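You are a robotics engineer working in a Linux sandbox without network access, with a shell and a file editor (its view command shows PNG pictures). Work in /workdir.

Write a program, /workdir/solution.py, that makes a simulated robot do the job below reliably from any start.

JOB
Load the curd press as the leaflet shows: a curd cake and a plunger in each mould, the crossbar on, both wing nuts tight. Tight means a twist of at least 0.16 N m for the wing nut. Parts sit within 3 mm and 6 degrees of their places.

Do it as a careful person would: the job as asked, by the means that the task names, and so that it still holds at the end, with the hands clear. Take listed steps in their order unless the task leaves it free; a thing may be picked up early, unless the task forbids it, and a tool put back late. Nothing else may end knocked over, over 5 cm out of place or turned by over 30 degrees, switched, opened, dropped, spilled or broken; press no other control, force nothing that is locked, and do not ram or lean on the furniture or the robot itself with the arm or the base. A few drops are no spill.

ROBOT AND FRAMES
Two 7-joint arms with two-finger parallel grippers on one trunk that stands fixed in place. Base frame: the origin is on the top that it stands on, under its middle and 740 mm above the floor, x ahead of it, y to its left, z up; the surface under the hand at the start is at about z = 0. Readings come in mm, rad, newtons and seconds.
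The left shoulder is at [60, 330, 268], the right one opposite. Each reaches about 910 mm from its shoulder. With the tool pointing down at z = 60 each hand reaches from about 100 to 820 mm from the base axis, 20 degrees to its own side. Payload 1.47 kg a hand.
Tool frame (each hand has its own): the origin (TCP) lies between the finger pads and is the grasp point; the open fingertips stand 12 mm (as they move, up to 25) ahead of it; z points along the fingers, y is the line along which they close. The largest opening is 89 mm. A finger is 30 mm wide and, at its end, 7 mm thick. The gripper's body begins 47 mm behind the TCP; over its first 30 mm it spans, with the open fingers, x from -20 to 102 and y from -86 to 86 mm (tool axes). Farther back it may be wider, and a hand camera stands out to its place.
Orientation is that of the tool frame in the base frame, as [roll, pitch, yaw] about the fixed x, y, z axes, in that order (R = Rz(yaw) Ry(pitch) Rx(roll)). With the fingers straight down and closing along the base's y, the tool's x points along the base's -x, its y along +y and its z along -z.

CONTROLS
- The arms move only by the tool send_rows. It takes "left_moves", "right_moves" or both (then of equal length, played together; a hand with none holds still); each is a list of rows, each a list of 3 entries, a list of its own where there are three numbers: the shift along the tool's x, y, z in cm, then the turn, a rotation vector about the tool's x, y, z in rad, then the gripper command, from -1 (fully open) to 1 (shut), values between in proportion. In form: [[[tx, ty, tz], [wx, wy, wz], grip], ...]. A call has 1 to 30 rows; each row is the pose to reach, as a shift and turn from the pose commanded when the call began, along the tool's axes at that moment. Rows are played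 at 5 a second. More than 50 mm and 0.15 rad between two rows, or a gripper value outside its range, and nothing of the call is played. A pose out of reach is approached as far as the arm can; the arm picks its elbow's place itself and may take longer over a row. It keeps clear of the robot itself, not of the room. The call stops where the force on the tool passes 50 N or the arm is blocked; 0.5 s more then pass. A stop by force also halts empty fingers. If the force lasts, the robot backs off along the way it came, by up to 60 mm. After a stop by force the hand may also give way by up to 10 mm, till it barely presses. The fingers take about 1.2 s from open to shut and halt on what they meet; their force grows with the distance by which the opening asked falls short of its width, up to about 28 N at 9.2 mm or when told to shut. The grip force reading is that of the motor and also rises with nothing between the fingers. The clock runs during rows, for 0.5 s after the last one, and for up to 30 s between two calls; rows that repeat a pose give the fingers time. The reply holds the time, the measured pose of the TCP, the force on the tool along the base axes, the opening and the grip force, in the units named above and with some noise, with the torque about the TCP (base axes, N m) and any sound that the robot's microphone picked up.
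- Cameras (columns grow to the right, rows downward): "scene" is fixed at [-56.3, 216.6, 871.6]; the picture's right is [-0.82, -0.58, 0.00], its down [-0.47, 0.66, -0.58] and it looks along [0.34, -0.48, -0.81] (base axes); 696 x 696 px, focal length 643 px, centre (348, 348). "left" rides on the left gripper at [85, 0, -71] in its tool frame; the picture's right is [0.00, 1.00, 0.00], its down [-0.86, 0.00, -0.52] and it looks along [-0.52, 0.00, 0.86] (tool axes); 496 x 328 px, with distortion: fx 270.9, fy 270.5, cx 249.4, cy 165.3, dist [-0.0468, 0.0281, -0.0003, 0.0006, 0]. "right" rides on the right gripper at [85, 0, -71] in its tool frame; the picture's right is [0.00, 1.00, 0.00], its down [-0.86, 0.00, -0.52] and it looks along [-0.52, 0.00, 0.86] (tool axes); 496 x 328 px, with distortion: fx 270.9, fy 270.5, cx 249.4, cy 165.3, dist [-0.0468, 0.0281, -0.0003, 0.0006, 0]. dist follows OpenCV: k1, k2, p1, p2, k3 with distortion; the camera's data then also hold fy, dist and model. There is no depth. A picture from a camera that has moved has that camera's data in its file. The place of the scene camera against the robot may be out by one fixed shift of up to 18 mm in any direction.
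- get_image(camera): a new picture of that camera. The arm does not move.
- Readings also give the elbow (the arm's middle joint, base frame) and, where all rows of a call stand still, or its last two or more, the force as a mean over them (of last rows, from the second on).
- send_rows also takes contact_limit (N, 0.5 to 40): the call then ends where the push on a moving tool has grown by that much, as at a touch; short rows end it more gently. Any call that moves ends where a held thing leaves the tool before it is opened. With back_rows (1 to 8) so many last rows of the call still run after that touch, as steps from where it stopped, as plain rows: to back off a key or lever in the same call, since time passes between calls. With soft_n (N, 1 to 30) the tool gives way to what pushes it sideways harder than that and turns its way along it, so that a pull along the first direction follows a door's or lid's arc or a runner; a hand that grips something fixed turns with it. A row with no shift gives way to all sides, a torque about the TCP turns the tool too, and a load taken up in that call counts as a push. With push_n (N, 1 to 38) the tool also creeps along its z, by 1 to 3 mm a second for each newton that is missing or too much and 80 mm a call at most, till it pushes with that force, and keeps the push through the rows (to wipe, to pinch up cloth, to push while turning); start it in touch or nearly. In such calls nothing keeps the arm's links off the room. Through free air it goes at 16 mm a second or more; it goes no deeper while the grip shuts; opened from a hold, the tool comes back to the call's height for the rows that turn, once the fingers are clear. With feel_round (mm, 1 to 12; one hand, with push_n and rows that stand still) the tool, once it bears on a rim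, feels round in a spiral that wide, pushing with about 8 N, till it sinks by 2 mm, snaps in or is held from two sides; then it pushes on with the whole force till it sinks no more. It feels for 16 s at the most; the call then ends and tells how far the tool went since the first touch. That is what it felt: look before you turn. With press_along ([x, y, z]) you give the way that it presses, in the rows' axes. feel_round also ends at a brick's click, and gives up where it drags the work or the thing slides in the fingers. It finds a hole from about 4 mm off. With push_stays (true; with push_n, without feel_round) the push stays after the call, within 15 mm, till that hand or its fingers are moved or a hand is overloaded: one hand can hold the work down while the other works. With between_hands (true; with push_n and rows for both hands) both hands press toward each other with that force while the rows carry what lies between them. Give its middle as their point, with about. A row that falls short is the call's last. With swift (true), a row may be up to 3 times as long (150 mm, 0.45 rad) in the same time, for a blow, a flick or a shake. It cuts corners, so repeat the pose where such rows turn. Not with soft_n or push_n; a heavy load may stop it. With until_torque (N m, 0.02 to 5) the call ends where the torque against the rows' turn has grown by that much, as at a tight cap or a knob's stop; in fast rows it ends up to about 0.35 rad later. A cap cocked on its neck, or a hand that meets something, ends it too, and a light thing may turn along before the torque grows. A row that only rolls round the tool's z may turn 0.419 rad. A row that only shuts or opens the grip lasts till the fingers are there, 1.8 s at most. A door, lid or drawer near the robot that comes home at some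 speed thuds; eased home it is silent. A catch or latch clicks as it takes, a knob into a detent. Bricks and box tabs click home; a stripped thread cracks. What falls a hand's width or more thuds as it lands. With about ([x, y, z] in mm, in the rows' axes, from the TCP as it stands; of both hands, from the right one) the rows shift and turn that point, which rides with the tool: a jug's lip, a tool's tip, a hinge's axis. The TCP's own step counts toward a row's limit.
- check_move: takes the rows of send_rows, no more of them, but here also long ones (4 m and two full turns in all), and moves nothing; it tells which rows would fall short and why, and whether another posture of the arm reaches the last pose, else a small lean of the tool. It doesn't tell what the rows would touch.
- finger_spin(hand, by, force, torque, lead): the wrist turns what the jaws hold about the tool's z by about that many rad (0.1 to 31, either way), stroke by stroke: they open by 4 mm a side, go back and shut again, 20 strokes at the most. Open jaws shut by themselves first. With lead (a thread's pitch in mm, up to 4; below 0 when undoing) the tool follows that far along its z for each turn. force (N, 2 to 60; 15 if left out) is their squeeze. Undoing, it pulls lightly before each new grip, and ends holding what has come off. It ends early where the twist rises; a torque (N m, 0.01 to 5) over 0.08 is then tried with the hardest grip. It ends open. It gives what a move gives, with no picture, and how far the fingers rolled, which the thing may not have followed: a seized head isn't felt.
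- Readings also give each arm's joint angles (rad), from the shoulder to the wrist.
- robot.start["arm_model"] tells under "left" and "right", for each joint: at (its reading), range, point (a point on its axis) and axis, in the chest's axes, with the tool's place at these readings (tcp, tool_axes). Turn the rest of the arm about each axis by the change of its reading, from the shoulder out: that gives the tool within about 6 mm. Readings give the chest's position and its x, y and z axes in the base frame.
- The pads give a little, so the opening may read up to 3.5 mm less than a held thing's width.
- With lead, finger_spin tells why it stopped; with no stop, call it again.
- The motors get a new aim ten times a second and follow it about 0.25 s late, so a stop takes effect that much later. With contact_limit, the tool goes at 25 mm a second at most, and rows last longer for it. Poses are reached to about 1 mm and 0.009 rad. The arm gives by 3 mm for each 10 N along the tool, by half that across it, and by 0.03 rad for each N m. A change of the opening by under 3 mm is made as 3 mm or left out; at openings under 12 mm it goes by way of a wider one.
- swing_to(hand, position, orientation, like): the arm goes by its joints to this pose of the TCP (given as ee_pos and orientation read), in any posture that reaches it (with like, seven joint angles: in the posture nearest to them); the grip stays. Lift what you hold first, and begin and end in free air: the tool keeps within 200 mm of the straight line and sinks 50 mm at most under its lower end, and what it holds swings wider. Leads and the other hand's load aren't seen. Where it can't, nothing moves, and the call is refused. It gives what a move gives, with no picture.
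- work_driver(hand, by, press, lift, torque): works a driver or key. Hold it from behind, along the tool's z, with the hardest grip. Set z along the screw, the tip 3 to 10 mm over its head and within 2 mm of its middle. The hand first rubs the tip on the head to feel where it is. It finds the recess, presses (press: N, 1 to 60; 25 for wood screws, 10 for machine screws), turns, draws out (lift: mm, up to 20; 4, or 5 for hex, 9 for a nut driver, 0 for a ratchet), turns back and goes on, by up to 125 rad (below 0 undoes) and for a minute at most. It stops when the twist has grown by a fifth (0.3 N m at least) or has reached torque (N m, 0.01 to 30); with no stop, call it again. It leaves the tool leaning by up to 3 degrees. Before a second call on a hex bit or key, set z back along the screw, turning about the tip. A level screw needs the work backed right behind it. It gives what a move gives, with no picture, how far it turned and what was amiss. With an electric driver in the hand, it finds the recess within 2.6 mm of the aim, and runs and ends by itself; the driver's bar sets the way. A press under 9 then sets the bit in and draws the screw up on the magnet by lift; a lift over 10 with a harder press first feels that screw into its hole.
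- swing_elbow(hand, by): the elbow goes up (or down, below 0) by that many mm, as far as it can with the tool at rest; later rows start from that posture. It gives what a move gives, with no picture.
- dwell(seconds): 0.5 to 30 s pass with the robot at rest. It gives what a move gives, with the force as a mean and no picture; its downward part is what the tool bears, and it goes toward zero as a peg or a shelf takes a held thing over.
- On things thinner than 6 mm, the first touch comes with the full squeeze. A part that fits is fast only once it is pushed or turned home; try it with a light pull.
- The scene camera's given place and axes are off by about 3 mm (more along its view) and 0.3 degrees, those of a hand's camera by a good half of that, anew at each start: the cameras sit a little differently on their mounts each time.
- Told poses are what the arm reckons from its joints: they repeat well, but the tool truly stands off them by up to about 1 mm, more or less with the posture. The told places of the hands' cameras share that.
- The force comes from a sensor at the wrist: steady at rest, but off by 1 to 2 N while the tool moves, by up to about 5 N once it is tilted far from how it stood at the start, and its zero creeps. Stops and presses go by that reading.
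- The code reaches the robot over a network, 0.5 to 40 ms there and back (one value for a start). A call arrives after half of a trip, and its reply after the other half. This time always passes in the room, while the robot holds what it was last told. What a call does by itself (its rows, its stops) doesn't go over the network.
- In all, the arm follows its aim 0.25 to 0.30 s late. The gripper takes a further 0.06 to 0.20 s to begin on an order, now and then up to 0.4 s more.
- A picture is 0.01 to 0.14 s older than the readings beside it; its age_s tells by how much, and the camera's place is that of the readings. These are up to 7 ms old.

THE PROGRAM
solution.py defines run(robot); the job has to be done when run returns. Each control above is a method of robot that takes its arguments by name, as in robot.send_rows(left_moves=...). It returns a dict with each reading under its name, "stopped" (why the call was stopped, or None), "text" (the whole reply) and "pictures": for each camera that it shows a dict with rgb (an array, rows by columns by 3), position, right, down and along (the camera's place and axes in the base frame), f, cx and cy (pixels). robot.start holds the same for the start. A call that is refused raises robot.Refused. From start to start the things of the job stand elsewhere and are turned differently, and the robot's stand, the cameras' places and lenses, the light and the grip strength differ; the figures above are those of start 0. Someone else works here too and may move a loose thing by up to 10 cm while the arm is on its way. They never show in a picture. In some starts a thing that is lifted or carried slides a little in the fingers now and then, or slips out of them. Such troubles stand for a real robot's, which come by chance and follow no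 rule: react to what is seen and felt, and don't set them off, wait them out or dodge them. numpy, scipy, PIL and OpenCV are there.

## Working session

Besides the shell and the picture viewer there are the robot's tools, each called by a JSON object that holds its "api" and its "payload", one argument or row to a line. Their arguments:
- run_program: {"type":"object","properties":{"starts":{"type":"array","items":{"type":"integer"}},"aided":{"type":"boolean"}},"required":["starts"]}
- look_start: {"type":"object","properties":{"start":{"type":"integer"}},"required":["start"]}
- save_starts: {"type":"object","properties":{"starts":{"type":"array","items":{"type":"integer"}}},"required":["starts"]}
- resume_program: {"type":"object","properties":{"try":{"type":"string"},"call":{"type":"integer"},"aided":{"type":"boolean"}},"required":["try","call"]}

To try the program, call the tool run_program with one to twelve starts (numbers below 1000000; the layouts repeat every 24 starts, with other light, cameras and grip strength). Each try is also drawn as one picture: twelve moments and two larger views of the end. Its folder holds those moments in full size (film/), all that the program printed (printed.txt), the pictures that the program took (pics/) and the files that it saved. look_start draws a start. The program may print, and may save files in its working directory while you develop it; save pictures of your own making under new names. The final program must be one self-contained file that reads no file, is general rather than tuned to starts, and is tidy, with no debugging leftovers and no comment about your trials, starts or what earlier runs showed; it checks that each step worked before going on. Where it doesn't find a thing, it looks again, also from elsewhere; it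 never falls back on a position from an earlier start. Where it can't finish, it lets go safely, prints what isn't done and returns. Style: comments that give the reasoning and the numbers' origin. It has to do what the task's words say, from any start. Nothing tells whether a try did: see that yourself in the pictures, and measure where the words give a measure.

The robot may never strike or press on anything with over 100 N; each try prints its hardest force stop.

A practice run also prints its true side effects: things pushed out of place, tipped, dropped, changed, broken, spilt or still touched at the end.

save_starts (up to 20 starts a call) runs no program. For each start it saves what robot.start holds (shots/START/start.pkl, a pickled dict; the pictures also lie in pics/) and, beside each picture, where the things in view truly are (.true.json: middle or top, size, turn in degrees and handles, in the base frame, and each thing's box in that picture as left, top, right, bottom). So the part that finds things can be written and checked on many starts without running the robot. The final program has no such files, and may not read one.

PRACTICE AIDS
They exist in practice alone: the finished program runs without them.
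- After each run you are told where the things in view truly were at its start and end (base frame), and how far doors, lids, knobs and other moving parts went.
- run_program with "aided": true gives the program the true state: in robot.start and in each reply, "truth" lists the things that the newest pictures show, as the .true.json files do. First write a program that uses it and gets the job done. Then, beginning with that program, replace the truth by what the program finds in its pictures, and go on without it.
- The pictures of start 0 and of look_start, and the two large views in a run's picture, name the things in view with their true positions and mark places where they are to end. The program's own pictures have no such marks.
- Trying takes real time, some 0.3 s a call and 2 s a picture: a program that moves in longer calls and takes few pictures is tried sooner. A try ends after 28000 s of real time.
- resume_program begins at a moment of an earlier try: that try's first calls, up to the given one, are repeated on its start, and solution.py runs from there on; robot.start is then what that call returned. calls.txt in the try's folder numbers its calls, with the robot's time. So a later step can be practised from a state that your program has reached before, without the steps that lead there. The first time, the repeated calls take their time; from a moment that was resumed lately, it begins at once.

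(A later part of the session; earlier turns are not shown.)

```bash
cd /workdir; cat src/g_job.py
```

```text
# ---------------------------------------------------------------- the job

# The leaflet's order, with the places of the parts' feet in the press's frame: each stands on the one before.
STEPS = [("mould", (SEAT_X, 0, TRAY_TOP)), ("mould", (-SEAT_X, 0, TRAY_TOP)),
         ("cake", (SEAT_X, 0, TRAY_TOP)), ("cake", (-SEAT_X, 0, TRAY_TOP)),
         ("plunger", (SEAT_X, 0, 68)), ("plunger", (-SEAT_X, 0, 68)),
         ("bar", (0, 0, 120)), ("nut", (POST_X, 0, 138)), ("nut", (-POST_X, 0, 138))]

# width: between the fingers when held; asked: the opening asked; tips: the fingertips' height over the foot;
# offsets: the grip's distance from the middle, away from the camera; enters: the foot's height over its place when it
# first meets something; leaves: the same when it is let go.
Handling = collections.namedtuple("Handling", "width asked tips offsets enters leaves")
HANDLING = {
    "mould": Handling(59, 0, 37, (0,), 5, 0),
    # A cake gives: at 44 mm it is held with 3 N, half of what would dent it.
    "cake": Handling(44.5, 44, 24, (0,), 62, 0),
    "plunger": Handling(22.7, 0, 30, (0,), 20, 0),
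    # Off its middle, so that one of its holes is in the picture.
    "bar": Handling(32, 0, 1.5, (30, 70), 30, 0),
    # Across the wings' tips, which leaves the bore in view. It sinks onto the post till the thread begins.
    "nut": Handling(41.6, 0, 6, (0,), 12, 7.3)}
OPENINGS = {"mould": 73, "cake": 63, "plunger": 42, "bar": 47, "nut": 55}      # about 6 mm of air to each side
HOVER_FOOT = CRUISE_FLOOR + 15      # the height of a carried part's foot
SURE = 0.4                          # things in view match with 0.5 to 0.9 of their outline, mere clutter with 0.3

# What stands low on the table of the robot itself: the mast's foot and plate, and the arms' columns with their flanges.
ROBOT_FEET = [Solid(np.eye(4), 48, 48, 0, 85, True), Solid(np.eye(4), 72, 27, 85, 105),
              *[Solid(frame((60, y, 0)), radius, radius, 0, top, True) for y in (330, -330) for radius, top in ((65, 15), (48, 160))]]

THREAD_PITCH = 1.25
HUB_GRIP = 138 + 4 + fingertip(17)      # the TCP's height with the fingertips round a nut's hub, 4 mm over the bar
TWIST = 0.26                            # N m: the 0.16 asked, and twice the torque reading's noise


def rolled(pose, angle):
    return pose @ frame(rot=turn_about(2, angle))


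def looking_down(eye, yaw):
    """A tool pose that leans so that the camera, at eye, looks nearly straight down."""
    rot = pointing_down((0, 0, 0), yaw)[:3, :3] @ turn_about(1, 0.45)
    return frame(eye - rot @ CAMERA_PLACE, rot)


def levelled(pose):
    """The pose made upright, if it leans by no more than its measuring error."""
    return standing(pose[:3, 3], yaw_of(pose)) if tilt_of(pose) < 0.07 else pose


def spread_of(kind, shift, tilt):
    return shift, shift, shift, *(tilt * (0.3 if kind == "bar" else 1),) * 2, {"bar": shift / 150, "nut": shift / 20}.get(kind, 0)


def release_pose(kind, goal, in_hand):
    """The tool's pose for letting go of a part over goal, and from how far above it the last, slow way begins."""
    handling = HANDLING[kind]
    tool = goal @ inverse(in_hand)
    lift = handling.leaves
    if kind == "cake":      # the fingers don't fit into the mould: they stop 2 mm over its rim, and the cake drops
        lift = goal[2, 3] + HEIGHT["mould"] + 2 - carry(tool, np.vstack(finger_parts(handling.width)))[:, 2].min()
    return raised(tool, lift), handling.enters + 10 - lift


def load_spheres(kind, in_hand):
    return np.c_[carry(in_hand, body_points(kind)[:40]), np.full(40, 8)]


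class Job:
    def __init__(self, robot):
        readings, self.tall = dict(robot.start), [Solid(np.eye(4), 2000, 2000, 0, UNSEEN_TOP)]
        self.hand, idle = Hand(robot, "right", readings, self.tall), Hand(robot, "left", readings, self.tall)
        self.hand.other, idle.other = idle, self.hand
        self.press, self.leaflet = None, []
        self.loose, self.placed = [], []
        self.held = self.in_hand = self.taken_at = None
        self.done = 0

    def use(self, hand):
        """One arm works at a time, while the other is parked."""
        hand.other.park()
        self.hand = hand

    def things(self, but=None):
        return [thing for thing in [self.press] + self.leaflet + self.loose + self.placed if thing and thing is not but]

    def obstacles(self, but=None):
        return solids_of(self.things(but)) + ROBOT_FEET

    # ---- finding the parts

    def overview(self, eye):
        for hand in (self.hand, self.hand.other):
            columns = [([looking_down(eye, yaw)], 0) for yaw in YAWS[3::6]]
            if len(hand.choices(columns)[0]):
                self.use(hand)
                hand.reach(columns)
                return [hand.look()]
        return []

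    def best(self, view, kind, count):
        """Up to count things of a kind. The parts are laid out round the press, so far ones count for less."""
        marked = search(view, kind, self.things(), ROBOT_FEET)
        if self.press:
            marked = [(mark * np.interp(np.linalg.norm((thing.pose - self.press.pose)[:2, 3]), (550, 750), (1, 0)), thing)
                      for mark, thing in marked]
        return [thing for mark, thing in sorted(marked, key=lambda pair: -pair[0])[:count] if mark > 0.33]

    def survey(self):
        """Look over the table for the press, the leaflet and all parts still to go in; from elsewhere if one is missing."""
        wanted, pictures = collections.Counter(kind for kind, _ in STEPS[self.done:]), []
        for x, shift in ((270, 0), (380, 90), (190, -90)):
            stations = [y + shift for y in (-500, -310, -120, 70, 260, 450)]
            stations = [y for y in stations if not self.press or abs(y - self.press.pose[1, 3]) < 420]
            for y in sorted(stations, reverse=self.hand.side == "left"):
                pictures += self.overview(np.array([x, y, 480]))
            view, self.loose = Overhead(pictures), []
            self.press = self.press or next(iter(self.best(view, "press", 1)), None)
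            self.leaflet = self.leaflet or self.best(view, "leaflet", 1)
            # Large things first: they rule out their own edges as parts of smaller ones.
            for kind in sorted(wanted, key=("bar", "mould", "plunger", "cake", "nut").index):
                self.loose += self.best(view, kind, wanted[kind])
            if self.press and self.leaflet and len(self.loose) == wanted.total():
                break
        if not self.press:
            raise Trouble("the press is nowhere to be seen")
        # Hands may go low within 200 mm of the things found; beyond that they stay high.
        spots = np.array([thing.pose[:2, 3] for thing in self.loose + [self.press]] + [self.hand.pose[:2, 3]] * bool(self.done))
        low, high = spots.min(0) - 200, spots.max(0) + 200
        fence = [(0, low[1] - 1000), (0, high[1] + 1000), (high[0] + 1000, 0)]
        self.tall[:] = solids_of(self.leaflet) + [Solid(frame((x, y, 0)), 1000, 1000, 0, UNSEEN_TOP) for x, y in fence]

    def calibrate(self):
        """The camera sits some 2 mm off its told place. Seen from all sides, the press shows by how much."""
        hand, pictures = self.hand, []
        for yaw in yaw_of(hand.aim) + np.pi / 2 * np.arange(4):
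            columns = [([pointing_down(self.press.pose[:3, 3] + (0, 0, height), yaw + by) @ frame((30, 0, 0))], 3 * abs(by))
                       for by in (0, 0.35, -0.35) for height in (225, 290)]
            with contextlib.suppress(Trouble):
                hand.reach(columns)
                pictures.append(hand.look())
        others = solids_of(self.things(self.press))
        if len(pictures) < 2 or measure(self.press, pictures, (3, 3, 0, 0, 0, 0.01), others, None, (2,) * 3 + (0.004,) * 3) < SURE:
            raise Trouble(f"the {hand.side} camera does not see the press well")
        hand.calibrated = True

    # ---- choosing a grip

    def column(self, kind, tool, foot, approach, but=None):
        """The poses from cruising height down to tool, the last approach mm along the fingers, and their cost.

        foot is the height of the part's foot at the end. The cost grows as the fingers' room shrinks.
        """
        near = tool @ frame((0, 0, -approach))
        poses = [raised(near, max(HOVER_FOOT - foot - near[2, 3] + tool[2, 3], 5)), near, tool]
        gap = hand_gap(between(poses[0], near, 15) + between(near, tool, 8), OPENINGS[kind], self.obstacles(but))
        return [(poses[:1] + between(poses[0], near, 80) + poses[2:], max(0, 14 - gap) / 3)] if gap > 1.5 else []

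    def pick_columns(self, thing, hold):
        kind, pose = thing.kind, levelled(thing.pose)
        approach = HEIGHT[kind] - HANDLING[kind].tips + 20
        return [column for yaw in (YAWS[::6] if kind in ("bar", "nut") else YAWS)
                for column in self.column(kind, rolled(pose, yaw) @ hold, pose[2, 3], approach, thing)]

    def place_columns(self, kind, in_hand, place):
        """Columns that end where the part is let go. All but the bar may be turned at will."""
        columns = []
        for yaw in YAWS[::6] if kind == "bar" else np.r_[YAWS, YAWS + np.pi / 12]:
            tool, approach = release_pose(kind, rolled(self.press.pose @ frame(place), yaw), in_hand)
            columns += self.column(kind, tool, (tool @ in_hand)[2, 3], approach)
        return columns

    def plan(self, kind, place):
        """The hand, part, posture and column for which picking and placing together take the least effort."""
        handling = HANDLING[kind]
        for hand in (self.hand, self.hand.other):
            plans = []
            for offset in handling.offsets:
                hold = pointing_down((-offset, 0, handling.tips + fingertip(handling.width)), 0)
                hold = rolled(hold, np.pi / 2) if kind == "nut" else hold
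                hand.load = load_spheres(kind, inverse(hold))
                there, cost_there, _ = hand.choices(self.place_columns(kind, inverse(hold), place))
                for thing in (thing for thing in self.loose if thing.kind == kind):
                    columns = self.pick_columns(thing, hold)
                    here, cost, number = hand.choices(columns)
                    if len(here) and len(there):
                        cost = cost + 0.4 * effort(here, hand.joints) + (cost_there + effort(here[:, None], there)).min(1)
                        best = cost.argmin()
                        plans.append((cost[best] + offset / 20, hand, thing, hold, here[best], columns[number[best]][0]))
            hand.load = hand.load[:0]
            if plans:
                return min(plans, key=lambda plan: plan[0])[1:]
        raise Trouble(f"no {kind} is in reach")

    # ---- picking

    def fetch(self, kind, place):
        hand, thing, hold, posture, poses = self.plan(kind, place)
        self.use(hand)
        if not hand.calibrated:
            self.calibrate()
        hand.grip(OPENINGS[kind])
        hand.swing(posture)
        handling, others, pictures = HANDLING[kind], solids_of(self.things(thing)), []
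        approach, grasp = apart(poses[-2], poses[-1]), poses[-1]
        # One look from cruising height and one from just above it, as it may have been moved meanwhile.
        for shift, tilt in ((5, 0.12), (1.5, 0.05)):
            pictures.append(hand.look())
            if measure(thing, pictures[-1:], spread_of(kind, shift, tilt), others) < SURE:
                raise Trouble(f"the {kind} is not where it was")
            measure(thing, pictures, spread_of(kind, 1.5, 0.05), others)
            pose = levelled(thing.pose)
            step = inverse(pose) @ grasp @ inverse(hold)
            thing.pose = rolled(pose, np.pi * round(yaw_of(step) / np.pi) if kind in ("bar", "nut") else yaw_of(step))
            grasp = thing.pose @ hold
            hand.go(grasp @ frame((0, 0, -approach)))
        if hand.line(grasp, 3, contact_limit=5) > 4:
            raise Trouble(f"the fingers met something beside the {kind}")
        hand.grip(handling.asked)
        if abs(hand.width - handling.width) > 3:
            raise Trouble(f"the fingers did not close on the {kind}")
        self.loose.remove(thing)
        self.held, self.in_hand, self.taken_at = thing, inverse(hand.pose) @ thing.pose, hand.aim
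        hand.load = load_spheres(kind, self.in_hand)
        hand.rise(hand.aim[2, 3] + HOVER_FOOT - thing.pose[2, 3])

    def holds(self):
        hand = self.hand
        return abs(hand.width - HANDLING[self.held.kind].width) < 5 and hand.reading("finger_force") > 1.2

    def see_held(self):
        """A picture, and from it how the part now sits in the fingers: it can slide along them and pivot between them."""
        hand, thing = self.hand, self.held
        picture = hand.look()
        if not self.holds():
            raise Trouble(f"the {thing.kind} slipped out")
        if thing.kind == "cake":
            thing.squash = np.array([1, (hand.width + 1) / 50, 1])
        fits = []
        for wide in (1, 3):
            thing.pose = hand.pose @ self.in_hand
            spread = 1.2 * wide, 0.4, 2.5 * wide, 0.01, 0.06 * wide, {"bar": 0.01, "nut": 0.05}.get(thing.kind, 0)
            fits.append((measure(thing, [picture], spread, about=hand.pose) - 0.03 * wide, thing.pose))
        share, thing.pose = max(fits, key=lambda fit: fit[0])
        if share < 0.3:
            raise Trouble(f"the {thing.kind} sits askew in the fingers")
        self.in_hand = inverse(hand.pose) @ thing.pose
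        return picture

    # ---- placing

    def see_place(self, picture, kind, place):
        """The place as this very picture shows it, so that the errors of arm and camera cancel against the part's."""
        press, beside = Thing("press", self.press.pose), [self.held] * bool(self.held)
        if measure(press, [picture], (1, 1, 0.3, 0, 0, 0.002), solids_of(self.things(self.press) + beside)) < 0.3:
            raise Trouble("the press is not where it was")
        goal = press.pose @ frame(place)
        if kind in ("cake", "plunger"):      # they go into the mould, which has some play in its ring
            mould = min(self.placed[:2], key=lambda thing: np.linalg.norm((thing.pose - goal)[:3, 3]))
            seen = Thing("mould", mould.pose)
            if measure(seen, [picture], (1.5, 1.5, 0.3, 0, 0, 0), solids_of(self.things(mould) + beside)) > SURE:
                goal[:2, 3] = seen.pose[:2, 3]
        return goal

    def align(self, kind, place):
        goal = self.see_place(self.see_held(), kind, place)
        yaw = yaw_of(inverse(goal) @ self.held.pose)
        tool, approach = release_pose(kind, rolled(goal, np.pi * round(yaw / np.pi) if kind == "bar" else yaw), self.in_hand)
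        if hand_gap([tool], OPENINGS[kind], self.obstacles()) < 1:
            raise Trouble(f"the {kind} has slid so far that the fingers would be in the way")
        return tool, approach

    def put(self, kind, place):
        hand = self.hand
        self.see_held()
        hand.reach(self.place_columns(kind, self.in_hand, place))
        hand.go(raised(*self.align(kind, place)))
        # Where it catches on a rim or a post, it is lifted, aligned anew and tried a little to one side.
        for aside in ((0, 0), (0, 0), (0.7, 0), (-0.7, 0), (0, 0.7), (0, -0.7)):
            tool, approach = self.align(kind, place)
            tool = frame((*aside, 0)) @ tool
            hand.go(raised(tool, approach - 5), 3)
            hand.line(raised(tool, 0 if kind == "cake" else -3), 1.2 if kind == "nut" else 2, contact_limit=3)
            if hand.aim[2, 3] - tool[2, 3] < 2.5:
                break
            hand.go(raised(tool, approach), 4)
        else:
            raise Trouble(f"the {kind} will not go on")
        thing, self.held = Thing(kind, self.press.pose @ frame(place)), None
        thing.pose = standing(thing.pose[:3, 3] + HANDLING[kind].leaves * UP, yaw_of(tool @ self.in_hand))
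        self.let_go(kind)
        hand.rise(tool[2, 3] + 45)
        self.check(thing, place)
        self.placed.append(thing)
        hand.rise(CRUISE_FLOOR + 45)

    def let_go(self, kind):
        self.hand.grip(OPENINGS[kind])
        self.hand.load = self.hand.load[:0]

    def check(self, thing, place):
        """See that a part that was let go stands within the 3 mm and 6 degrees asked."""
        picture = self.hand.look()
        share = measure(thing, [picture], spread_of(thing.kind, 1.5, 0.03), solids_of(self.things()))
        off = np.linalg.norm((thing.pose - self.see_place(picture, "", place))[:2, 3])
        if share < 0.3 or off > 3 or tilt_of(thing.pose) > np.radians(6):
            raise Trouble(f"the {thing.kind} does not sit in its place")

    # ---- tightening

    def reach_nut(self, nut):
        """Take the open hand above a nut, in a posture that leaves the wrist half a turn and a bit clockwise."""
        hand, found = self.hand, []
        for yaw in YAWS:
            low = pointing_down((*nut.pose[:2, 3], HUB_GRIP), yaw)
            q, cost = hand.ways([raised(low, 55), low])
            if len(q):
                rolls = hand.arm.follow(q, [low])[0][0] + np.linspace(-0.1, np.pi + 0.2, 12)[:, None, None] * hand.arm.roll
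                slack = hand.slack(rolls.reshape(-1, 7), False).reshape(12, -1).min(0)
                cost = cost + effort(q, hand.joints) + np.maximum(0, 20 - slack) / 4
                if least_gap(HAND_SKIN, [rolled(low, angle) for angle in YAWS[:7]], self.obstacles(nut)) > 10:
                    found += [(c, posture, low) for c, posture in zip(cost[slack >= 0], q[slack >= 0])]
        if not found:
            raise Trouble("the hand has no room to turn the wing nut")
        _, posture, low = min(found, key=lambda way: way[0])
        hand.swing(posture)
        return low

    def twist(self, pose):
        """Turn to pose, and return the mean torque with which the nut then holds against the hand."""
        self.hand.play([pose] * 5)
        return self.hand.reading("moment")[2]

    def tighten(self, nut, place):
        """Run a nut down by half turns and then tighten it by feel.

        The fingers take it by the hub, so that their edges drive the wings: a grip on the wings' tips cams out.
        """
        hand = self.hand
        hand.grip(OPENINGS["nut"])
        low = self.reach_nut(nut)
        picture = hand.look()
        if measure(nut, [picture], (1, 1, 3, 0.01, 0.01, 0.3), solids_of(self.things(nut))) < 0.3:
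            raise Trouble("the wing nut is not on its post")
        low[:2, 3] = self.see_place(picture, "nut", place)[:2, 3]
        angle = (yaw_of(low) - yaw_of(nut.pose)) % np.pi
        hand.go(raised(rolled(low, angle), 55))
        if hand.line(rolled(low, angle), 4, contact_limit=5) > 3:
            raise Trouble("the fingers met something beside the wing nut")
        zero = self.twist(hand.aim)
        for _ in range(20):      # 12 half turns bring it down from the thread's start
            hand.grip(0)
            if not 13 < hand.width < 21:
                raise Trouble("the fingers did not close on the wing nut's hub")
            stroke = [raised(rolled(low, a), THREAD_PITCH * (angle - a) / (2 * np.pi)) for a in np.arange(angle, np.pi, 0.3)[1:]]
            if hand.play(stroke + [raised(rolled(low, np.pi), -THREAD_PITCH / 2)], until_torque=0.08):
                # It has come down. The torque now grows by about 0.04 N m for each of these steps.
                for angle in np.arange(wrap(yaw_of(low) - yaw_of(hand.pose) - np.pi / 2) + np.pi / 2 + 0.06, np.pi + 0.2, 0.06):
                    pose = raised(rolled(low, angle), hand.aim[2, 3] - low[2, 3])
                    if self.twist(pose) - zero > TWIST and self.twist(pose) - zero > TWIST - 0.04:
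                        self.let_go("nut")
                        hand.rise(HUB_GRIP + 50)
                        return self.check_down(nut, place)
            hand.grip(OPENINGS["nut"])
            hand.play([rolled(low, a) for a in np.linspace(np.pi, 0, 9)[1:]])
            angle = 0
        raise Trouble("the wing nut does not get tight")

    def check_down(self, nut, place):
        """A tight nut has to bear on the bar, and not be stuck higher up."""
        nut.pose = standing(carry(self.press.pose, place) + 3 * UP, yaw_of(self.hand.aim) + 0.3)
        measure(nut, [self.hand.look()], (0.5, 0.5, 4, 0, 0, 0.2), solids_of(self.things(nut)))
        if nut.pose[2, 3] > place[2] + 3:
            raise Trouble("the wing nut is stuck above the bar")

    # ---- the whole

    def clear_hand(self):
        """Put back what the hand still holds, open it and take it up."""
        hand = self.hand
        if self.held and self.holds():
            with contextlib.suppress(Trouble):
                kind, foot = self.held.kind, (self.taken_at @ self.in_hand)[2, 3]
                hand.rise(hand.aim[2, 3] + HOVER_FOOT - (hand.aim @ self.in_hand)[2, 3])
                poses = hand.reach(self.column(kind, self.taken_at, foot, 25))
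                hand.go(poses[-2])
                hand.line(raised(poses[-1], -3), 2, contact_limit=3)
        self.held = None
        hand.grip(max(hand.opening, hand.width + 14))
        hand.load = hand.load[:0]
        hand.rise(CRUISE_FLOOR + 60)

    def step(self, kind, place):
        """One step of the leaflet. After a mishap the table is looked over anew and the step is tried again."""
        for attempt in range(6):
            try:
                if attempt or not self.press:
                    self.clear_hand()
                    self.survey()
                if len(self.placed) == self.done:
                    self.fetch(kind, place)
                    self.put(kind, place)
                if kind == "nut":
                    self.tighten(self.placed[-1], place)
                return True
            except Trouble as trouble:
                print(f"{kind}: {trouble}")
        return False

    def work(self):
        for hand in (self.hand, self.hand.other):
            hand.rise(UNSEEN_TOP + 70)
        while self.done < len(STEPS) and self.step(*STEPS[self.done]):
            self.done += 1
        with contextlib.suppress(Trouble):
            self.clear_hand()
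            self.hand.park()
        left = ", ".join(kind for kind, _ in STEPS[self.done:])
        print(f"Not done: {left}." if left else "The press is loaded and both wing nuts are tight.")


def run(robot):
    Job(robot).work()
```

```bash
cd /workdir; cat src/d_sight.py src/e_search.py; cat w/devrun.py w/rec.py w/build.py w/pic.py w/lg.py w/vis.py
```

```text
# ---------------------------------------------------------------- measuring things in pictures

class Picture:
    """One picture of a hand camera. mount corrects the camera's told place and is shared by all its pictures."""

    def __init__(self, data, mount, tool, opening, spheres):
        self.data, self.mount, self.tool = data, mount, tool
        self.told = frame(data["position"], Rotation.from_matrix(np.c_[data["right"], data["down"], data["along"]]).as_matrix())
        self.colour = cv2.GaussianBlur(np.asarray(data["rgb"], np.float32), (0, 0), 0.6)
        # Slopes as a share of the local brightness, so that an edge counts the same in light and in shade.
        level = cv2.GaussianBlur(self.colour.mean(2), (0, 0), 3)[..., None] + 25
        self.slope = [cv2.Scharr(self.colour, cv2.CV_32F, *order, scale=1 / 32) / level for order in ((1, 0), (0, 1))]
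        self.clear = self.mask(opening, spheres)

    @property
    def camera(self):
        return self.told @ frame(self.mount[:3], turn(self.mount[3:]))

    @property
    def eye(self):
        return self.camera[:3, 3]

    def project(self, points, camera=None):
        local = carry(inverse(self.camera if camera is None else camera), points)
        flat = np.clip(local[..., :2] / np.maximum(local[..., 2:], 1), -3, 3)
        square = (flat ** 2).sum(-1, keepdims=True)
        k1, k2, p1, p2, _ = self.data["dist"]
        bent = flat * (1 + k1 * square + k2 * square ** 2 + 2 * (flat @ (p2, p1))[..., None]) + square * (p2, p1)
        return bent * (self.data["f"], self.data["fy"]) + (self.data["cx"], self.data["cy"])

    def mask(self, opening, spheres):
        """1 where the picture shows the room, 0 on the fingers, the arms and the picture's border."""
        clear = np.ones(self.colour.shape[:2], np.uint8)
        for part in finger_parts(opening):
            cv2.fillConvexPoly(clear, cv2.convexHull(np.int32(self.project(carry(self.tool, part)))), 0)
        for *centre, radius in spheres:
            way = centre - self.eye
            if way @ self.camera[:3, 2] > 0.5 * np.linalg.norm(way) > 0.6 * radius:
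                across = unit(np.cross(way, self.camera[:3, 0]))
                rim = centre + radius * (turn(np.outer(np.arange(12) * np.pi / 6, unit(way))) @ across)
                cv2.fillConvexPoly(clear, cv2.convexHull(np.int32(self.project(rim))), 0)
        return np.float32(cv2.erode(clear, np.ones((7, 7), np.uint8), borderValue=0))

    def shows(self, points):
        return ndimage.map_coordinates(self.clear, self.project(points).T[::-1], order=1) > 0.99


def sample(image, pixels):
    return cv2.remap(image, np.float32(pixels), None, cv2.INTER_LINEAR)


def nudged(pose, by):
    return pose @ frame(by[:3], turn(by[3:]))


FAINT_EDGE = 0.03     # a slope per pixel, as a share of the brightness, that stands well out of the grain
PROFILE_STEP = 0.5    # pixels


class Trace:
    """A thing's outline laid on one picture, with the strength of edges to either side of each of its points."""

    def __init__(self, thing, picture, others, reach):
        self.picture, eye = picture, picture.eye
        scale = np.linalg.norm(thing.pose[:3, 3] - eye) / picture.data["f"]
        outline = thing.outline(eye, 3 * scale)
        points = carry(thing.pose, outline[:, :3])
        seen = picture.shows(points) & ~hidden(points, eye, others)
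        self.share = seen.mean()
        outline, points = outline[seen], points[seen]
        self.points, self.weight = outline[:, :3], outline[:, 6]
        if not len(points):
            return
        self.pixels = picture.project(points)
        way = unit(picture.project(carry(thing.pose, outline[:, :3] + 0.1 * outline[:, 3:6])) - self.pixels)
        self.normal = way[:, ::-1] * (1, -1)
        self.offsets = np.arange(-int(reach / scale) - 4, int(reach / scale) + 4.1, PROFILE_STEP)
        spots = self.pixels[:, None] + self.offsets[:, None] * self.normal[:, None]
        slope = np.stack([sum(sample(image, spots + k * way[:, None]) for k in (-1, 0, 1)) / 3 for image in picture.slope], -1)
        across, along = (np.sqrt((np.einsum("nscd,nd->nsc", slope, v) ** 2).mean(-1)) for v in (self.normal, way))
        # Only a peak of the slope that runs with the outline is an edge; a parabola gives its place.
        before, after = np.roll(across, 1, 1), np.roll(across, -1, 1)
        peak = (across > before) & (across >= after) & (sample(picture.clear, spots) > 0.99)
        peak[:, [0, -1]] = False
        self.strength = peak * np.tanh(np.maximum(across - 1.5 * along, 0) / FAINT_EDGE) ** 2
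        self.steepness = across
        self.place = self.offsets + PROFILE_STEP * peak * (after - before) / (2 * (2 * across - before - after) + 1e-9)

    def shift(self, pose, mount_by=np.zeros(6)):
        """How far each point moves along its normal with the thing at pose."""
        pixels = self.picture.project(carry(pose, self.points), nudged(self.picture.camera, mount_by))
        return ((pixels - self.pixels) * self.normal).sum(1)

    def support(self, shifts, blur):
        """For rows of shifts, the weighted sum of edge strength that the outline then lies on."""
        kernel = np.exp(-0.5 * ((self.offsets[:, None] - self.offsets) / blur) ** 2)
        spread = np.tanh(1.5 * self.strength @ kernel)
        column = np.clip(np.rint((shifts - self.offsets[0]) / PROFILE_STEP), 0, len(self.offsets) - 1).astype(int)
        return spread[np.arange(len(self.points)), column] @ self.weight

    def match(self, shift, blur):
        """The offset to the likeliest edge for each point, and the trust in it."""
        off = self.place - shift[:, None]
        trust = self.strength * np.exp(-0.5 * (off / blur) ** 2)
        best = (trust * np.sqrt(self.steepness)).argmax(1)[:, None]
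        return np.take_along_axis(off, best, 1)[:, 0], np.take_along_axis(trust, best, 1)[:, 0]


def measure(thing, pictures, spread, others=(), about=None, mount_spread=(0,) * 6):
    """Moves thing.pose to where its outline lies on the pictures' edges, and returns the share of it that does.

    spread is how far off the pose may be: shifts along, then turns round the axes of about (by default upright,
    at its top). With mount_spread the camera's mount is corrected as well; that takes pictures from several sides.
    """
    spread = np.r_[spread, mount_spread]
    about = frame(thing.point(1)) if about is None else about
    offset = inverse(about) @ thing.pose
    size = max(abs(x) + max(shape[:4]) for x, shape in SOLIDS[thing.kind])
    random, found, share = np.random.default_rng(0), np.zeros(12), 0
    for reach, widths in ((2 * max(spread[:3]) + size * max(spread[3:6]), (1, 0.4, 0.16)), (1.5, ())):
        traces = [trace for trace in (Trace(thing, p, others, reach) for p in pictures) if len(trace.points) > 8]
        if not traces:
            return 0
        # The unknowns count in units of their spread, so their prior is the unit matrix.
        slopes = [np.transpose([trace.shift(nudged(about, (found * spread + by)[:6]) @ offset, by[6:])
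                                for by in np.diag(spread) / 100]) * 100 for trace in traces]
        step = np.zeros(12)
        for width in widths:
            tries = step + width * random.normal(size=(600, 12)) * (np.arange(12) < 6) * (np.arange(600) > 0)[:, None]
            scores = sum(trace.support(tries @ slope.T, 0.7 + 0.3 * width * np.sqrt((slope[:, :6] ** 2).sum(1).mean()))
                         for trace, slope in zip(traces, slopes))
            step = tries[(scores / (scores.max() + 1e-9) - 0.005 * (tries ** 2).sum(1)).argmax()]
        slope, weight = np.vstack(slopes), np.concatenate([trace.weight for trace in traces])
        for blur in (2, 1.5, 1.2, 1, 0.8, 0.8):
            off, trust = np.hstack([trace.match(s @ step, blur) for trace, s in zip(traces, slopes)])
            pull = slope.T * (trust * weight)
            step = step + np.linalg.solve(pull @ slope + np.eye(12), pull @ off - found - step)
        found, share = found + step, trust @ weight / weight.sum()
        thing.pose = nudged(about, (found * spread)[:6]) @ offset
        pictures[0].mount += (step * spread)[6:]
    return share


# ---------------------------------------------------------------- finding things

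CELL = 2                              # the maps' grid, about one pixel of a picture taken from the survey height
MAP_X, MAP_Y = np.arange(20, 660, CELL), np.arange(-780, 780, CELL)     # what the hands reach in front of the trunk
BEARINGS = 12                         # classes of edge direction
# log(red / blue) of each thing's faces, with room for the cameras' colour casts: wood is warm, the table is below 0.
WARMTH = {"press": (-0.05, 1.2), "bar": (0.33, 0.9), "plunger": (0.42, 1.2), "mould": (0.03, 0.55),
          "cake": (-0.05, 0.3), "nut": (-0.05, 0.45), "leaflet": (0, 0.5)}
LEAFLET_AT_REST = frame((0, 0, 133), turn_about(1, -np.pi / 3))         # its face leans back by 30 degrees


class Overhead:
    """The pictures laid on level planes: an edge at a plane's height falls on the same cells in all of them."""

    def __init__(self, pictures):
        self.pictures, self.planes = pictures, {}

    def plane(self, z):
        """For each bearing, a map of how surely an edge runs that way at the height z."""
        if z not in self.planes:
            grid = np.stack(np.meshgrid(MAP_X[1::4] + CELL / 2, MAP_Y[1::4] + CELL / 2, [z], indexing="ij"), -1)[:, :, 0]
            edges, seen = 0, 0.3
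            for picture in self.pictures:
                pixels = cv2.resize(np.float32(picture.project(grid)), None, fx=4, fy=4)
                flat, clear = sample(picture.colour, pixels), sample(picture.clear, pixels)
                slope = cv2.Scharr(flat, -1, 0, 1, scale=1 / 32) + 1j * cv2.Scharr(flat, -1, 1, 0, scale=1 / 32)
                # Squaring doubles the slope's angle, so that it doesn't matter which side is the brighter.
                square = -(slope ** 2).mean(2) / (cv2.GaussianBlur(flat.mean(2), (0, 0), 3) + 25) ** 2
                size = abs(square) + 1e-9
                edges, seen = edges + clear * np.tanh(np.sqrt(size) / FAINT_EDGE) ** 2 * square / size, seen + clear
            ways = np.exp(-2j * np.pi * np.arange(BEARINGS) / BEARINGS).astype(np.complex64)
            self.planes[z] = [np.pad((edges / seen * way).real, 130) for way in ways]
        return self.planes[z]

    def score(self, outline, pose):
        """The mean edge strength under an outline's level edges, with pose's origin put on each cell in turn."""
        points, ways = carry(pose, outline[:, :3]), outline[:, 3:6] @ pose[:3, :3].T
        use = (abs(ways[:, 2]) < 0.4) & (points[:, 2] < 100)
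        cells = np.rint(points[use] / (CELL, CELL, 10)).astype(int)
        bearings = np.rint(np.arctan2(ways[use, 1], ways[use, 0]) / np.pi * BEARINGS).astype(int) % BEARINGS
        total = np.zeros((len(MAP_X), len(MAP_Y)), np.float32)
        for (i, j, k), bearing in zip(cells + (130, 130, 0), bearings):
            total += self.plane(10 * k)[bearing][i:i + len(MAP_X), j:j + len(MAP_Y)]
        return total / len(cells)

    def guesses(self, kind, rest, floors, yaws):
        """The poses at which the outline scores best, each with its score."""
        size = max(abs(x) + max(shape[:2]) for x, shape in SOLIDS[kind])
        outline = Thing(kind, rest).outline(np.array([1, 0, 3000]), size / 7)
        poses = [standing((0, 0, floor), yaw) @ rest for floor in floors for yaw in yaws]
        best, which = np.zeros((len(MAP_X), len(MAP_Y)), np.float32), np.zeros((len(MAP_X), len(MAP_Y)), np.int16)
        for index, pose in enumerate(poses):
            score = self.score(outline, pose)
            np.putmask(which, score > best, index)
            np.maximum(best, score, out=best)
        peaks = np.argwhere((best == ndimage.maximum_filter(best, 11)) & (best > 0.4 * best.max() + 0.02))
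        peaks = sorted(peaks, key=lambda cell: -best[tuple(cell)])[:150]
        return [(best[i, j], frame((MAP_X[i], MAP_Y[j], 0)) @ poses[which[i, j]]) for i, j in peaks]


@functools.lru_cache
def body_points(kind):
    """Points spread through a thing's body, in its own frame."""
    size = max(abs(x) + max(shape[:4]) for x, shape in SOLIDS[kind])
    points = np.random.default_rng(0).uniform(-size, size, (40000, 3))
    depth = np.min([solid.distance(points) for solid in Thing(kind, np.eye(4)).solids()], 0)
    return points[(depth < -1) & (points[:, 2] > -15)][:200]


def colour_share(thing, pictures, others):
    """How much of the thing has its kind's colour in the pictures."""
    points, (low, high), fits = carry(thing.pose, body_points(thing.kind)), WARMTH[thing.kind], []
    for picture in pictures:
        seen = picture.shows(points) & ~hidden(points, picture.eye, others)
        colour = sample(picture.colour, picture.project(points)[None])[0][seen] + 4
        warmth = np.log(colour[:, 0] / colour[:, 2])
        fits.append(np.clip(np.minimum(warmth - low, high - warmth) / 0.12 + 1, 0, 1))
    return np.concatenate(fits).sum() / (len(np.concatenate(fits)) + 10)


def overlaps(thing, others):
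    """Whether it stands in the room that one of the others takes up, their hollows included."""
    def inside(a, b):
        solids = [Solid(b.pose @ frame((x, 0, 0)), *shape[:5]) for x, shape in SOLIDS[b.kind]]
        return np.mean(np.min([solid.distance(carry(a.pose, body_points(a.kind))) for solid in solids], 0) < 0) > 0.15
    return any(inside(thing, other) or inside(other, thing) for other in others)


def search(view, kind, known, fixtures):
    """Things of a kind apart from the known ones, the likeliest first, each with a mark from 0 to 1."""
    rest = LEAFLET_AT_REST if kind == "leaflet" else np.eye(4)
    floors = (0,) if kind in ("press", "leaflet") else (0, 10, 20)
    # The yaw's step moves a thing's ends by 5 mm, an edge's width on the maps; half a turn changes nothing.
    count = {"press": 80, "bar": 76, "leaflet": 132, "nut": 14}.get(kind, 1)
    others, rough, found = solids_of(known) + fixtures, [], []
    for score, pose in view.guesses(kind, rest, floors, np.linspace(-np.pi / 2, np.pi / 2, count, endpoint=False)):
        thing = Thing(kind, pose)
        if not overlaps(thing, known) and least_gap(thing.point(0.5)[None], [np.eye(4)], fixtures) > 8:
            rough.append((score * colour_share(thing, view.pictures, others), thing))
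    for _, thing in sorted(rough, key=lambda pair: -pair[0])[:8]:
        share = measure(thing, view.pictures, SEARCH_SPREAD[kind], others)
        if not overlaps(thing, known + [other for _, other in found]):
            found.append((share * colour_share(thing, view.pictures, others), thing))
    return sorted(found, key=lambda pair: -pair[0])


SEARCH_SPREAD = {"press": (3, 3, 0, 0, 0, 0.02), "leaflet": (4, 15, 2, 0, 0.02, 0.02), "bar": (3, 3, 5, 0.02, 0.02, 0.02),
                 "mould": (3, 3, 4, 0.15, 0.15, 0), "cake": (3, 3, 4, 0.15, 0.15, 0), "plunger": (3, 3, 4, 0.1, 0.1, 0),
                 "nut": (2, 2, 4, 0.03, 0.03, 0.15)}
import sys,time; sys.path.insert(0,'/workdir/w')
import lib
from lib import *
from rec import Rec
np.set_printoptions(precision=1,suppress=True,linewidth=200)
KIND={'base':'press','mould':'mould','cake':'cake','plunger':'plunger','crossbar':'bar','nut':'nut'}
def go(robot,main=None,verbose=True):
    robot=Rec(robot); t0=time.time(); log=open('dev.txt','w')
    job=Job(robot)
    def say(*a): print(f"[{robot.n} {job.hand.readings['clock']:.0f}s r{time.time()-t0:.0f}]",*a,file=log,flush=True)
    m0=lib.measure
    def measure(thing,pictures,spread,others=(),about=None,mount_spread=(0,)*6):
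        who=sys._getframe(1).f_code.co_name; p0=thing.pose.copy()
        sh=m0(thing,pictures,spread,others,about,mount_spread)
        if who!='search':
            s=f"{who} {thing.kind} n{len(pictures)} sh{sh:.2f} {thing.pose[:3,3]} d{(thing.pose-p0)[:3,3]} t{np.degrees(tilt_of(thing.pose)):.1f} y{np.degrees(yaw_of(thing.pose)):.1f}"
            if robot.truth:
                c=thing.point(.5) if thing.kind!='press' else thing.pose[:3,3]+[0,0,75]
                T=[t for t in robot.truth if KIND.get(t['name'].split()[-1])==thing.kind]
                if T: t=min(T,key=lambda t:np.linalg.norm(c-t['centre'])); s+=f" | err{c-t['centre']} t{t['tilt']} y{t['yaw']}"
            if who=='calibrate': s+=f" mount {pictures[0].mount*[1,1,1,1e3,1e3,1e3]}"
            if who=='see_held': s+=f" w{job.hand.width} inhand{(inverse(job.hand.pose)@thing.pose)[:3,3]}"
            if who!='fetch' or len(pictures)==2 or sh<.6: say(s.replace('see_','').replace('[ ','[').replace('  ',' '))
        return sh
    lib.measure=measure
    def wrapm(cls,name,after=None):
        f=getattr(cls,name)
        def g(self,*a,**k):
            old=robot.tag
            if cls is Job: robot.tag=name+(' '+a[0] if a and isinstance(a[0],str) else '')
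            try: r=f(self,*a,**k)
            except Trouble as e: say(name,'TROUBLE',e); raise
            finally: robot.tag=old
            if after: after(self,r,*a,**k)
            return r
        setattr(cls,name,g)
    wrapm(Job,'survey',lambda s,r:say('survey',[(t.kind,t.pose[:3,3].round().tolist(),round(np.degrees(tilt_of(t.pose)))) for t in s.things()]))
    wrapm(Job,'plan',lambda s,r,*a:say('plan',a,r[0].side,r[1].pose[:3,3],'yaw',round(np.degrees(yaw_of(r[4][-1]))),r[3]))
    for n in ('fetch','put','tighten','clear_hand','calibrate'): wrapm(Job,n,lambda s,r,*a,n=n:say(n,'ok'))
    wrapm(Job,'twist',lambda s,r,*a:say('twist',f"{np.degrees(yaw_of(s.hand.pose)):.0f}",r,s.hand.width))
    def ln(s,r,goal,*a,**k):
        if k or r>1: say('line',k,f'short {r:.1f}',s.pose[:3,3],'goal',goal[:3,3],'F',s.reading('contact_force'),(s.readings['stopped'] or '')[:70])
    wrapm(Hand,'line',ln)
    def cl(s,r,c,**k):
        ex=[l for l in r['text'].split('\n') if l.startswith(('heard','stops so'))]
        if ex or 'left the' in (r['stopped'] or ''): say('EVENT',robot.tag,c,ex,(r['stopped'] or '')[:80],s.pose[:3,3],s.width)
    wrapm(Hand,'call',cl)
    (main or Job.work)(job); say('end'); print('clock',job.hand.readings['clock'],'real',round(time.time()-t0))
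import pickle, time, numpy as np
class Rec:
    """dev wrapper: logs every call and reply"""
    def __init__(self, robot):
        self._r=robot; self.start=robot.start; self.Refused=robot.Refused; self.f=open('log.pkl','wb'); self.n=0
        self.truth=robot.start.get('truth'); self.tag=''
        pickle.dump(('start',{},dict(robot.start),''),self.f)
    def __getattr__(self,name):
        def call(**kw):
            self.n+=1
            try: r=getattr(self._r,name)(**kw)
            except self.Refused as e:
                pickle.dump((name,kw,{'refused':str(e)},self.tag),self.f); self.f.flush(); raise
            if r.get('truth') is not None: self.truth=r['truth']
            pickle.dump((name,kw,r,self.tag),self.f); self.f.flush()
            return r
        return call
def load(path):
    out=[]
    with open(path+'/log.pkl','rb') as f:
        while True:
            try: out.append(pickle.load(f))
            except EOFError: return out
import glob,sys
src=''.join(open(f).read() for f in sorted(glob.glob('/workdir/src/*.py')))
open('/workdir/w/lib.py','w').write(src)
if len(sys.argv)>1 and sys.argv[1]=='final': open('/workdir/solution.py','w').write(src)
import sys; sys.path.insert(0,'/workdir/w')
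from rec import load
from rect import tile
import cv2,numpy as np
# pic.py run calls [scale] [x0,x1,y0,y1]
L=load('/workdir/runs/'+sys.argv[1]); S=float(sys.argv[3]) if len(sys.argv)>3 else 1
c=[int(v) for v in sys.argv[4].split(',')] if len(sys.argv)>4 else (0,496,0,328); ims=[]
for i in map(int,sys.argv[2].split(',')):
    while L[i][0]!='get_image': i-=1
    im=cv2.resize(list(L[i][2]['pictures'].values())[0]['rgb'][c[2]:c[3],c[0]:c[1],::-1].copy(),None,fx=S,fy=S,interpolation=cv2.INTER_CUBIC)
    cv2.putText(im,f'{i} {L[i][3]}',(3,14),0,.5,(0,255,255),1); ims.append(im)
tile(ims,W=1600)
import sys,re,glob; sys.path.insert(0,'/workdir/w')
from rec import load
import numpy as np
d=sys.argv[1]; a=int(sys.argv[2]); b=int(sys.argv[3]) if len(sys.argv)>3 else 10**6
for i,(n,kw,r,tag) in enumerate(load(d)):
    if not a<=i<=b: continue
    s='left' if 'left_moves' in kw or kw.get('hand')=='left' or kw.get('camera')=='left' else 'right' if n!='dwell' else s0
    s0=s
    k={x:v for x,v in kw.items() if 'moves' not in x and x not in('like','position','orientation','hand')}
    if n=='send_rows': rows=kw[s+'_moves']; k['rows']=(len(rows),np.round(rows[-1][0],2).tolist(),np.round(rows[-1][1],2).tolist(),round((1-rows[-1][2])*44.8,1))
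    if 'clock' in r: print(i,tag,n,s,k,r['clock'],r[s+'_ee_pos'],'F',r[s+'_contact_force'],'M',r[s+'_moment'],'w',r[s+'_gripper_width'],r[s+'_finger_force'],(r['stopped'] or '')[:110],[l[:200] for l in r['text'].split('\n') if not re.match('left_|right_|chest|clock|left joints|right joints|stopped',l)] or '')
    else: print(i,tag,n,s,k,r.get('text',r.get('refused'))[:150])
import sys; sys.path.insert(0,'/workdir/w')
from lib import *
from rec import load
from rect import tile
np.set_printoptions(precision=2,suppress=True,linewidth=200)
KIND={'base':'press','mould':'mould','cake':'cake','plunger':'plunger','crossbar':'bar','nut':'nut'}
class S: pass
def shots(path,mounts=None):
    out=[]; now={}; mounts=mounts or {s:np.zeros(6) for s in ('left','right')}; arms=None; known=[]
    for i,(n,kw,r,tag) in enumerate(load('/workdir/runs/'+path)):
        now.update({k:v for k,v in r.items()})
        if arms is None: arms={s:Arm(s,now) for s in ('left','right')}
        if n=='get_image' and kw['camera']!='scene':
            s=kw['camera']; tool=frame(now[s+'_ee_pos'],Rotation.from_euler('xyz',now[s+'_orientation']).as_matrix())
            sp=np.vstack([arms[a].spheres(now[a+'_joint angles'])[0][arms[a].link<(7 if a==s else 8)] for a in ('left','right')])
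            p=Picture(r['pictures'][s],mounts[s],tool,now[s+'_gripper_width'],sp); p.side=s; p.call=i; p.tag=tag; p.q=np.array(now[s+'_joint angles']); p.width=now[s+'_gripper_width']
            p.truth=r.get('truth') or []; p.things=[]
            for t in p.truth:
                k=KIND.get(t['name'].split()[-1])
                if k:
                    th=Thing(k,standing(t['centre'][:2]+[t['centre'][2]-HEIGHT.get(k,150)/2 if t['tilt'] else t['foot_top_z'][0]],np.radians(t['yaw']))); th.tilt=t['tilt']; p.things.append(th)
            out.append(p)
    return out
def draw(p,things,S=3,crop=None,others=None,maxw=620):
    im=cv2.resize(p.data['rgb'][...,::-1].copy(),None,fx=S,fy=S,interpolation=cv2.INTER_CUBIC); allp=[]
    for t in things:
        tr=Trace(t,p,solids_of([o for o in (others or things) if o is not t]),1)
        if not len(tr.points): continue
        off,trust=tr.match(np.zeros(len(tr.points)),0.8); allp.append(tr.pixels)
        for px,w in zip(tr.pixels,trust): cv2.circle(im,tuple(np.int32(((px+.5)*S-.5)*16)),16,(0,255,0) if w>.5 else (0,0,255),-1,cv2.LINE_AA,4)
    if crop and allp:
        a=np.vstack(allp); lo=np.maximum(a.min(0)-crop,0)*S; hi=(a.max(0)+crop)*S; im=im[int(lo[1]):int(hi[1]),int(lo[0]):int(hi[0])]
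    if im.shape[1]>maxw: im=cv2.resize(im,None,fx=maxw/im.shape[1],fy=maxw/im.shape[1],interpolation=cv2.INTER_AREA)
    return im
```

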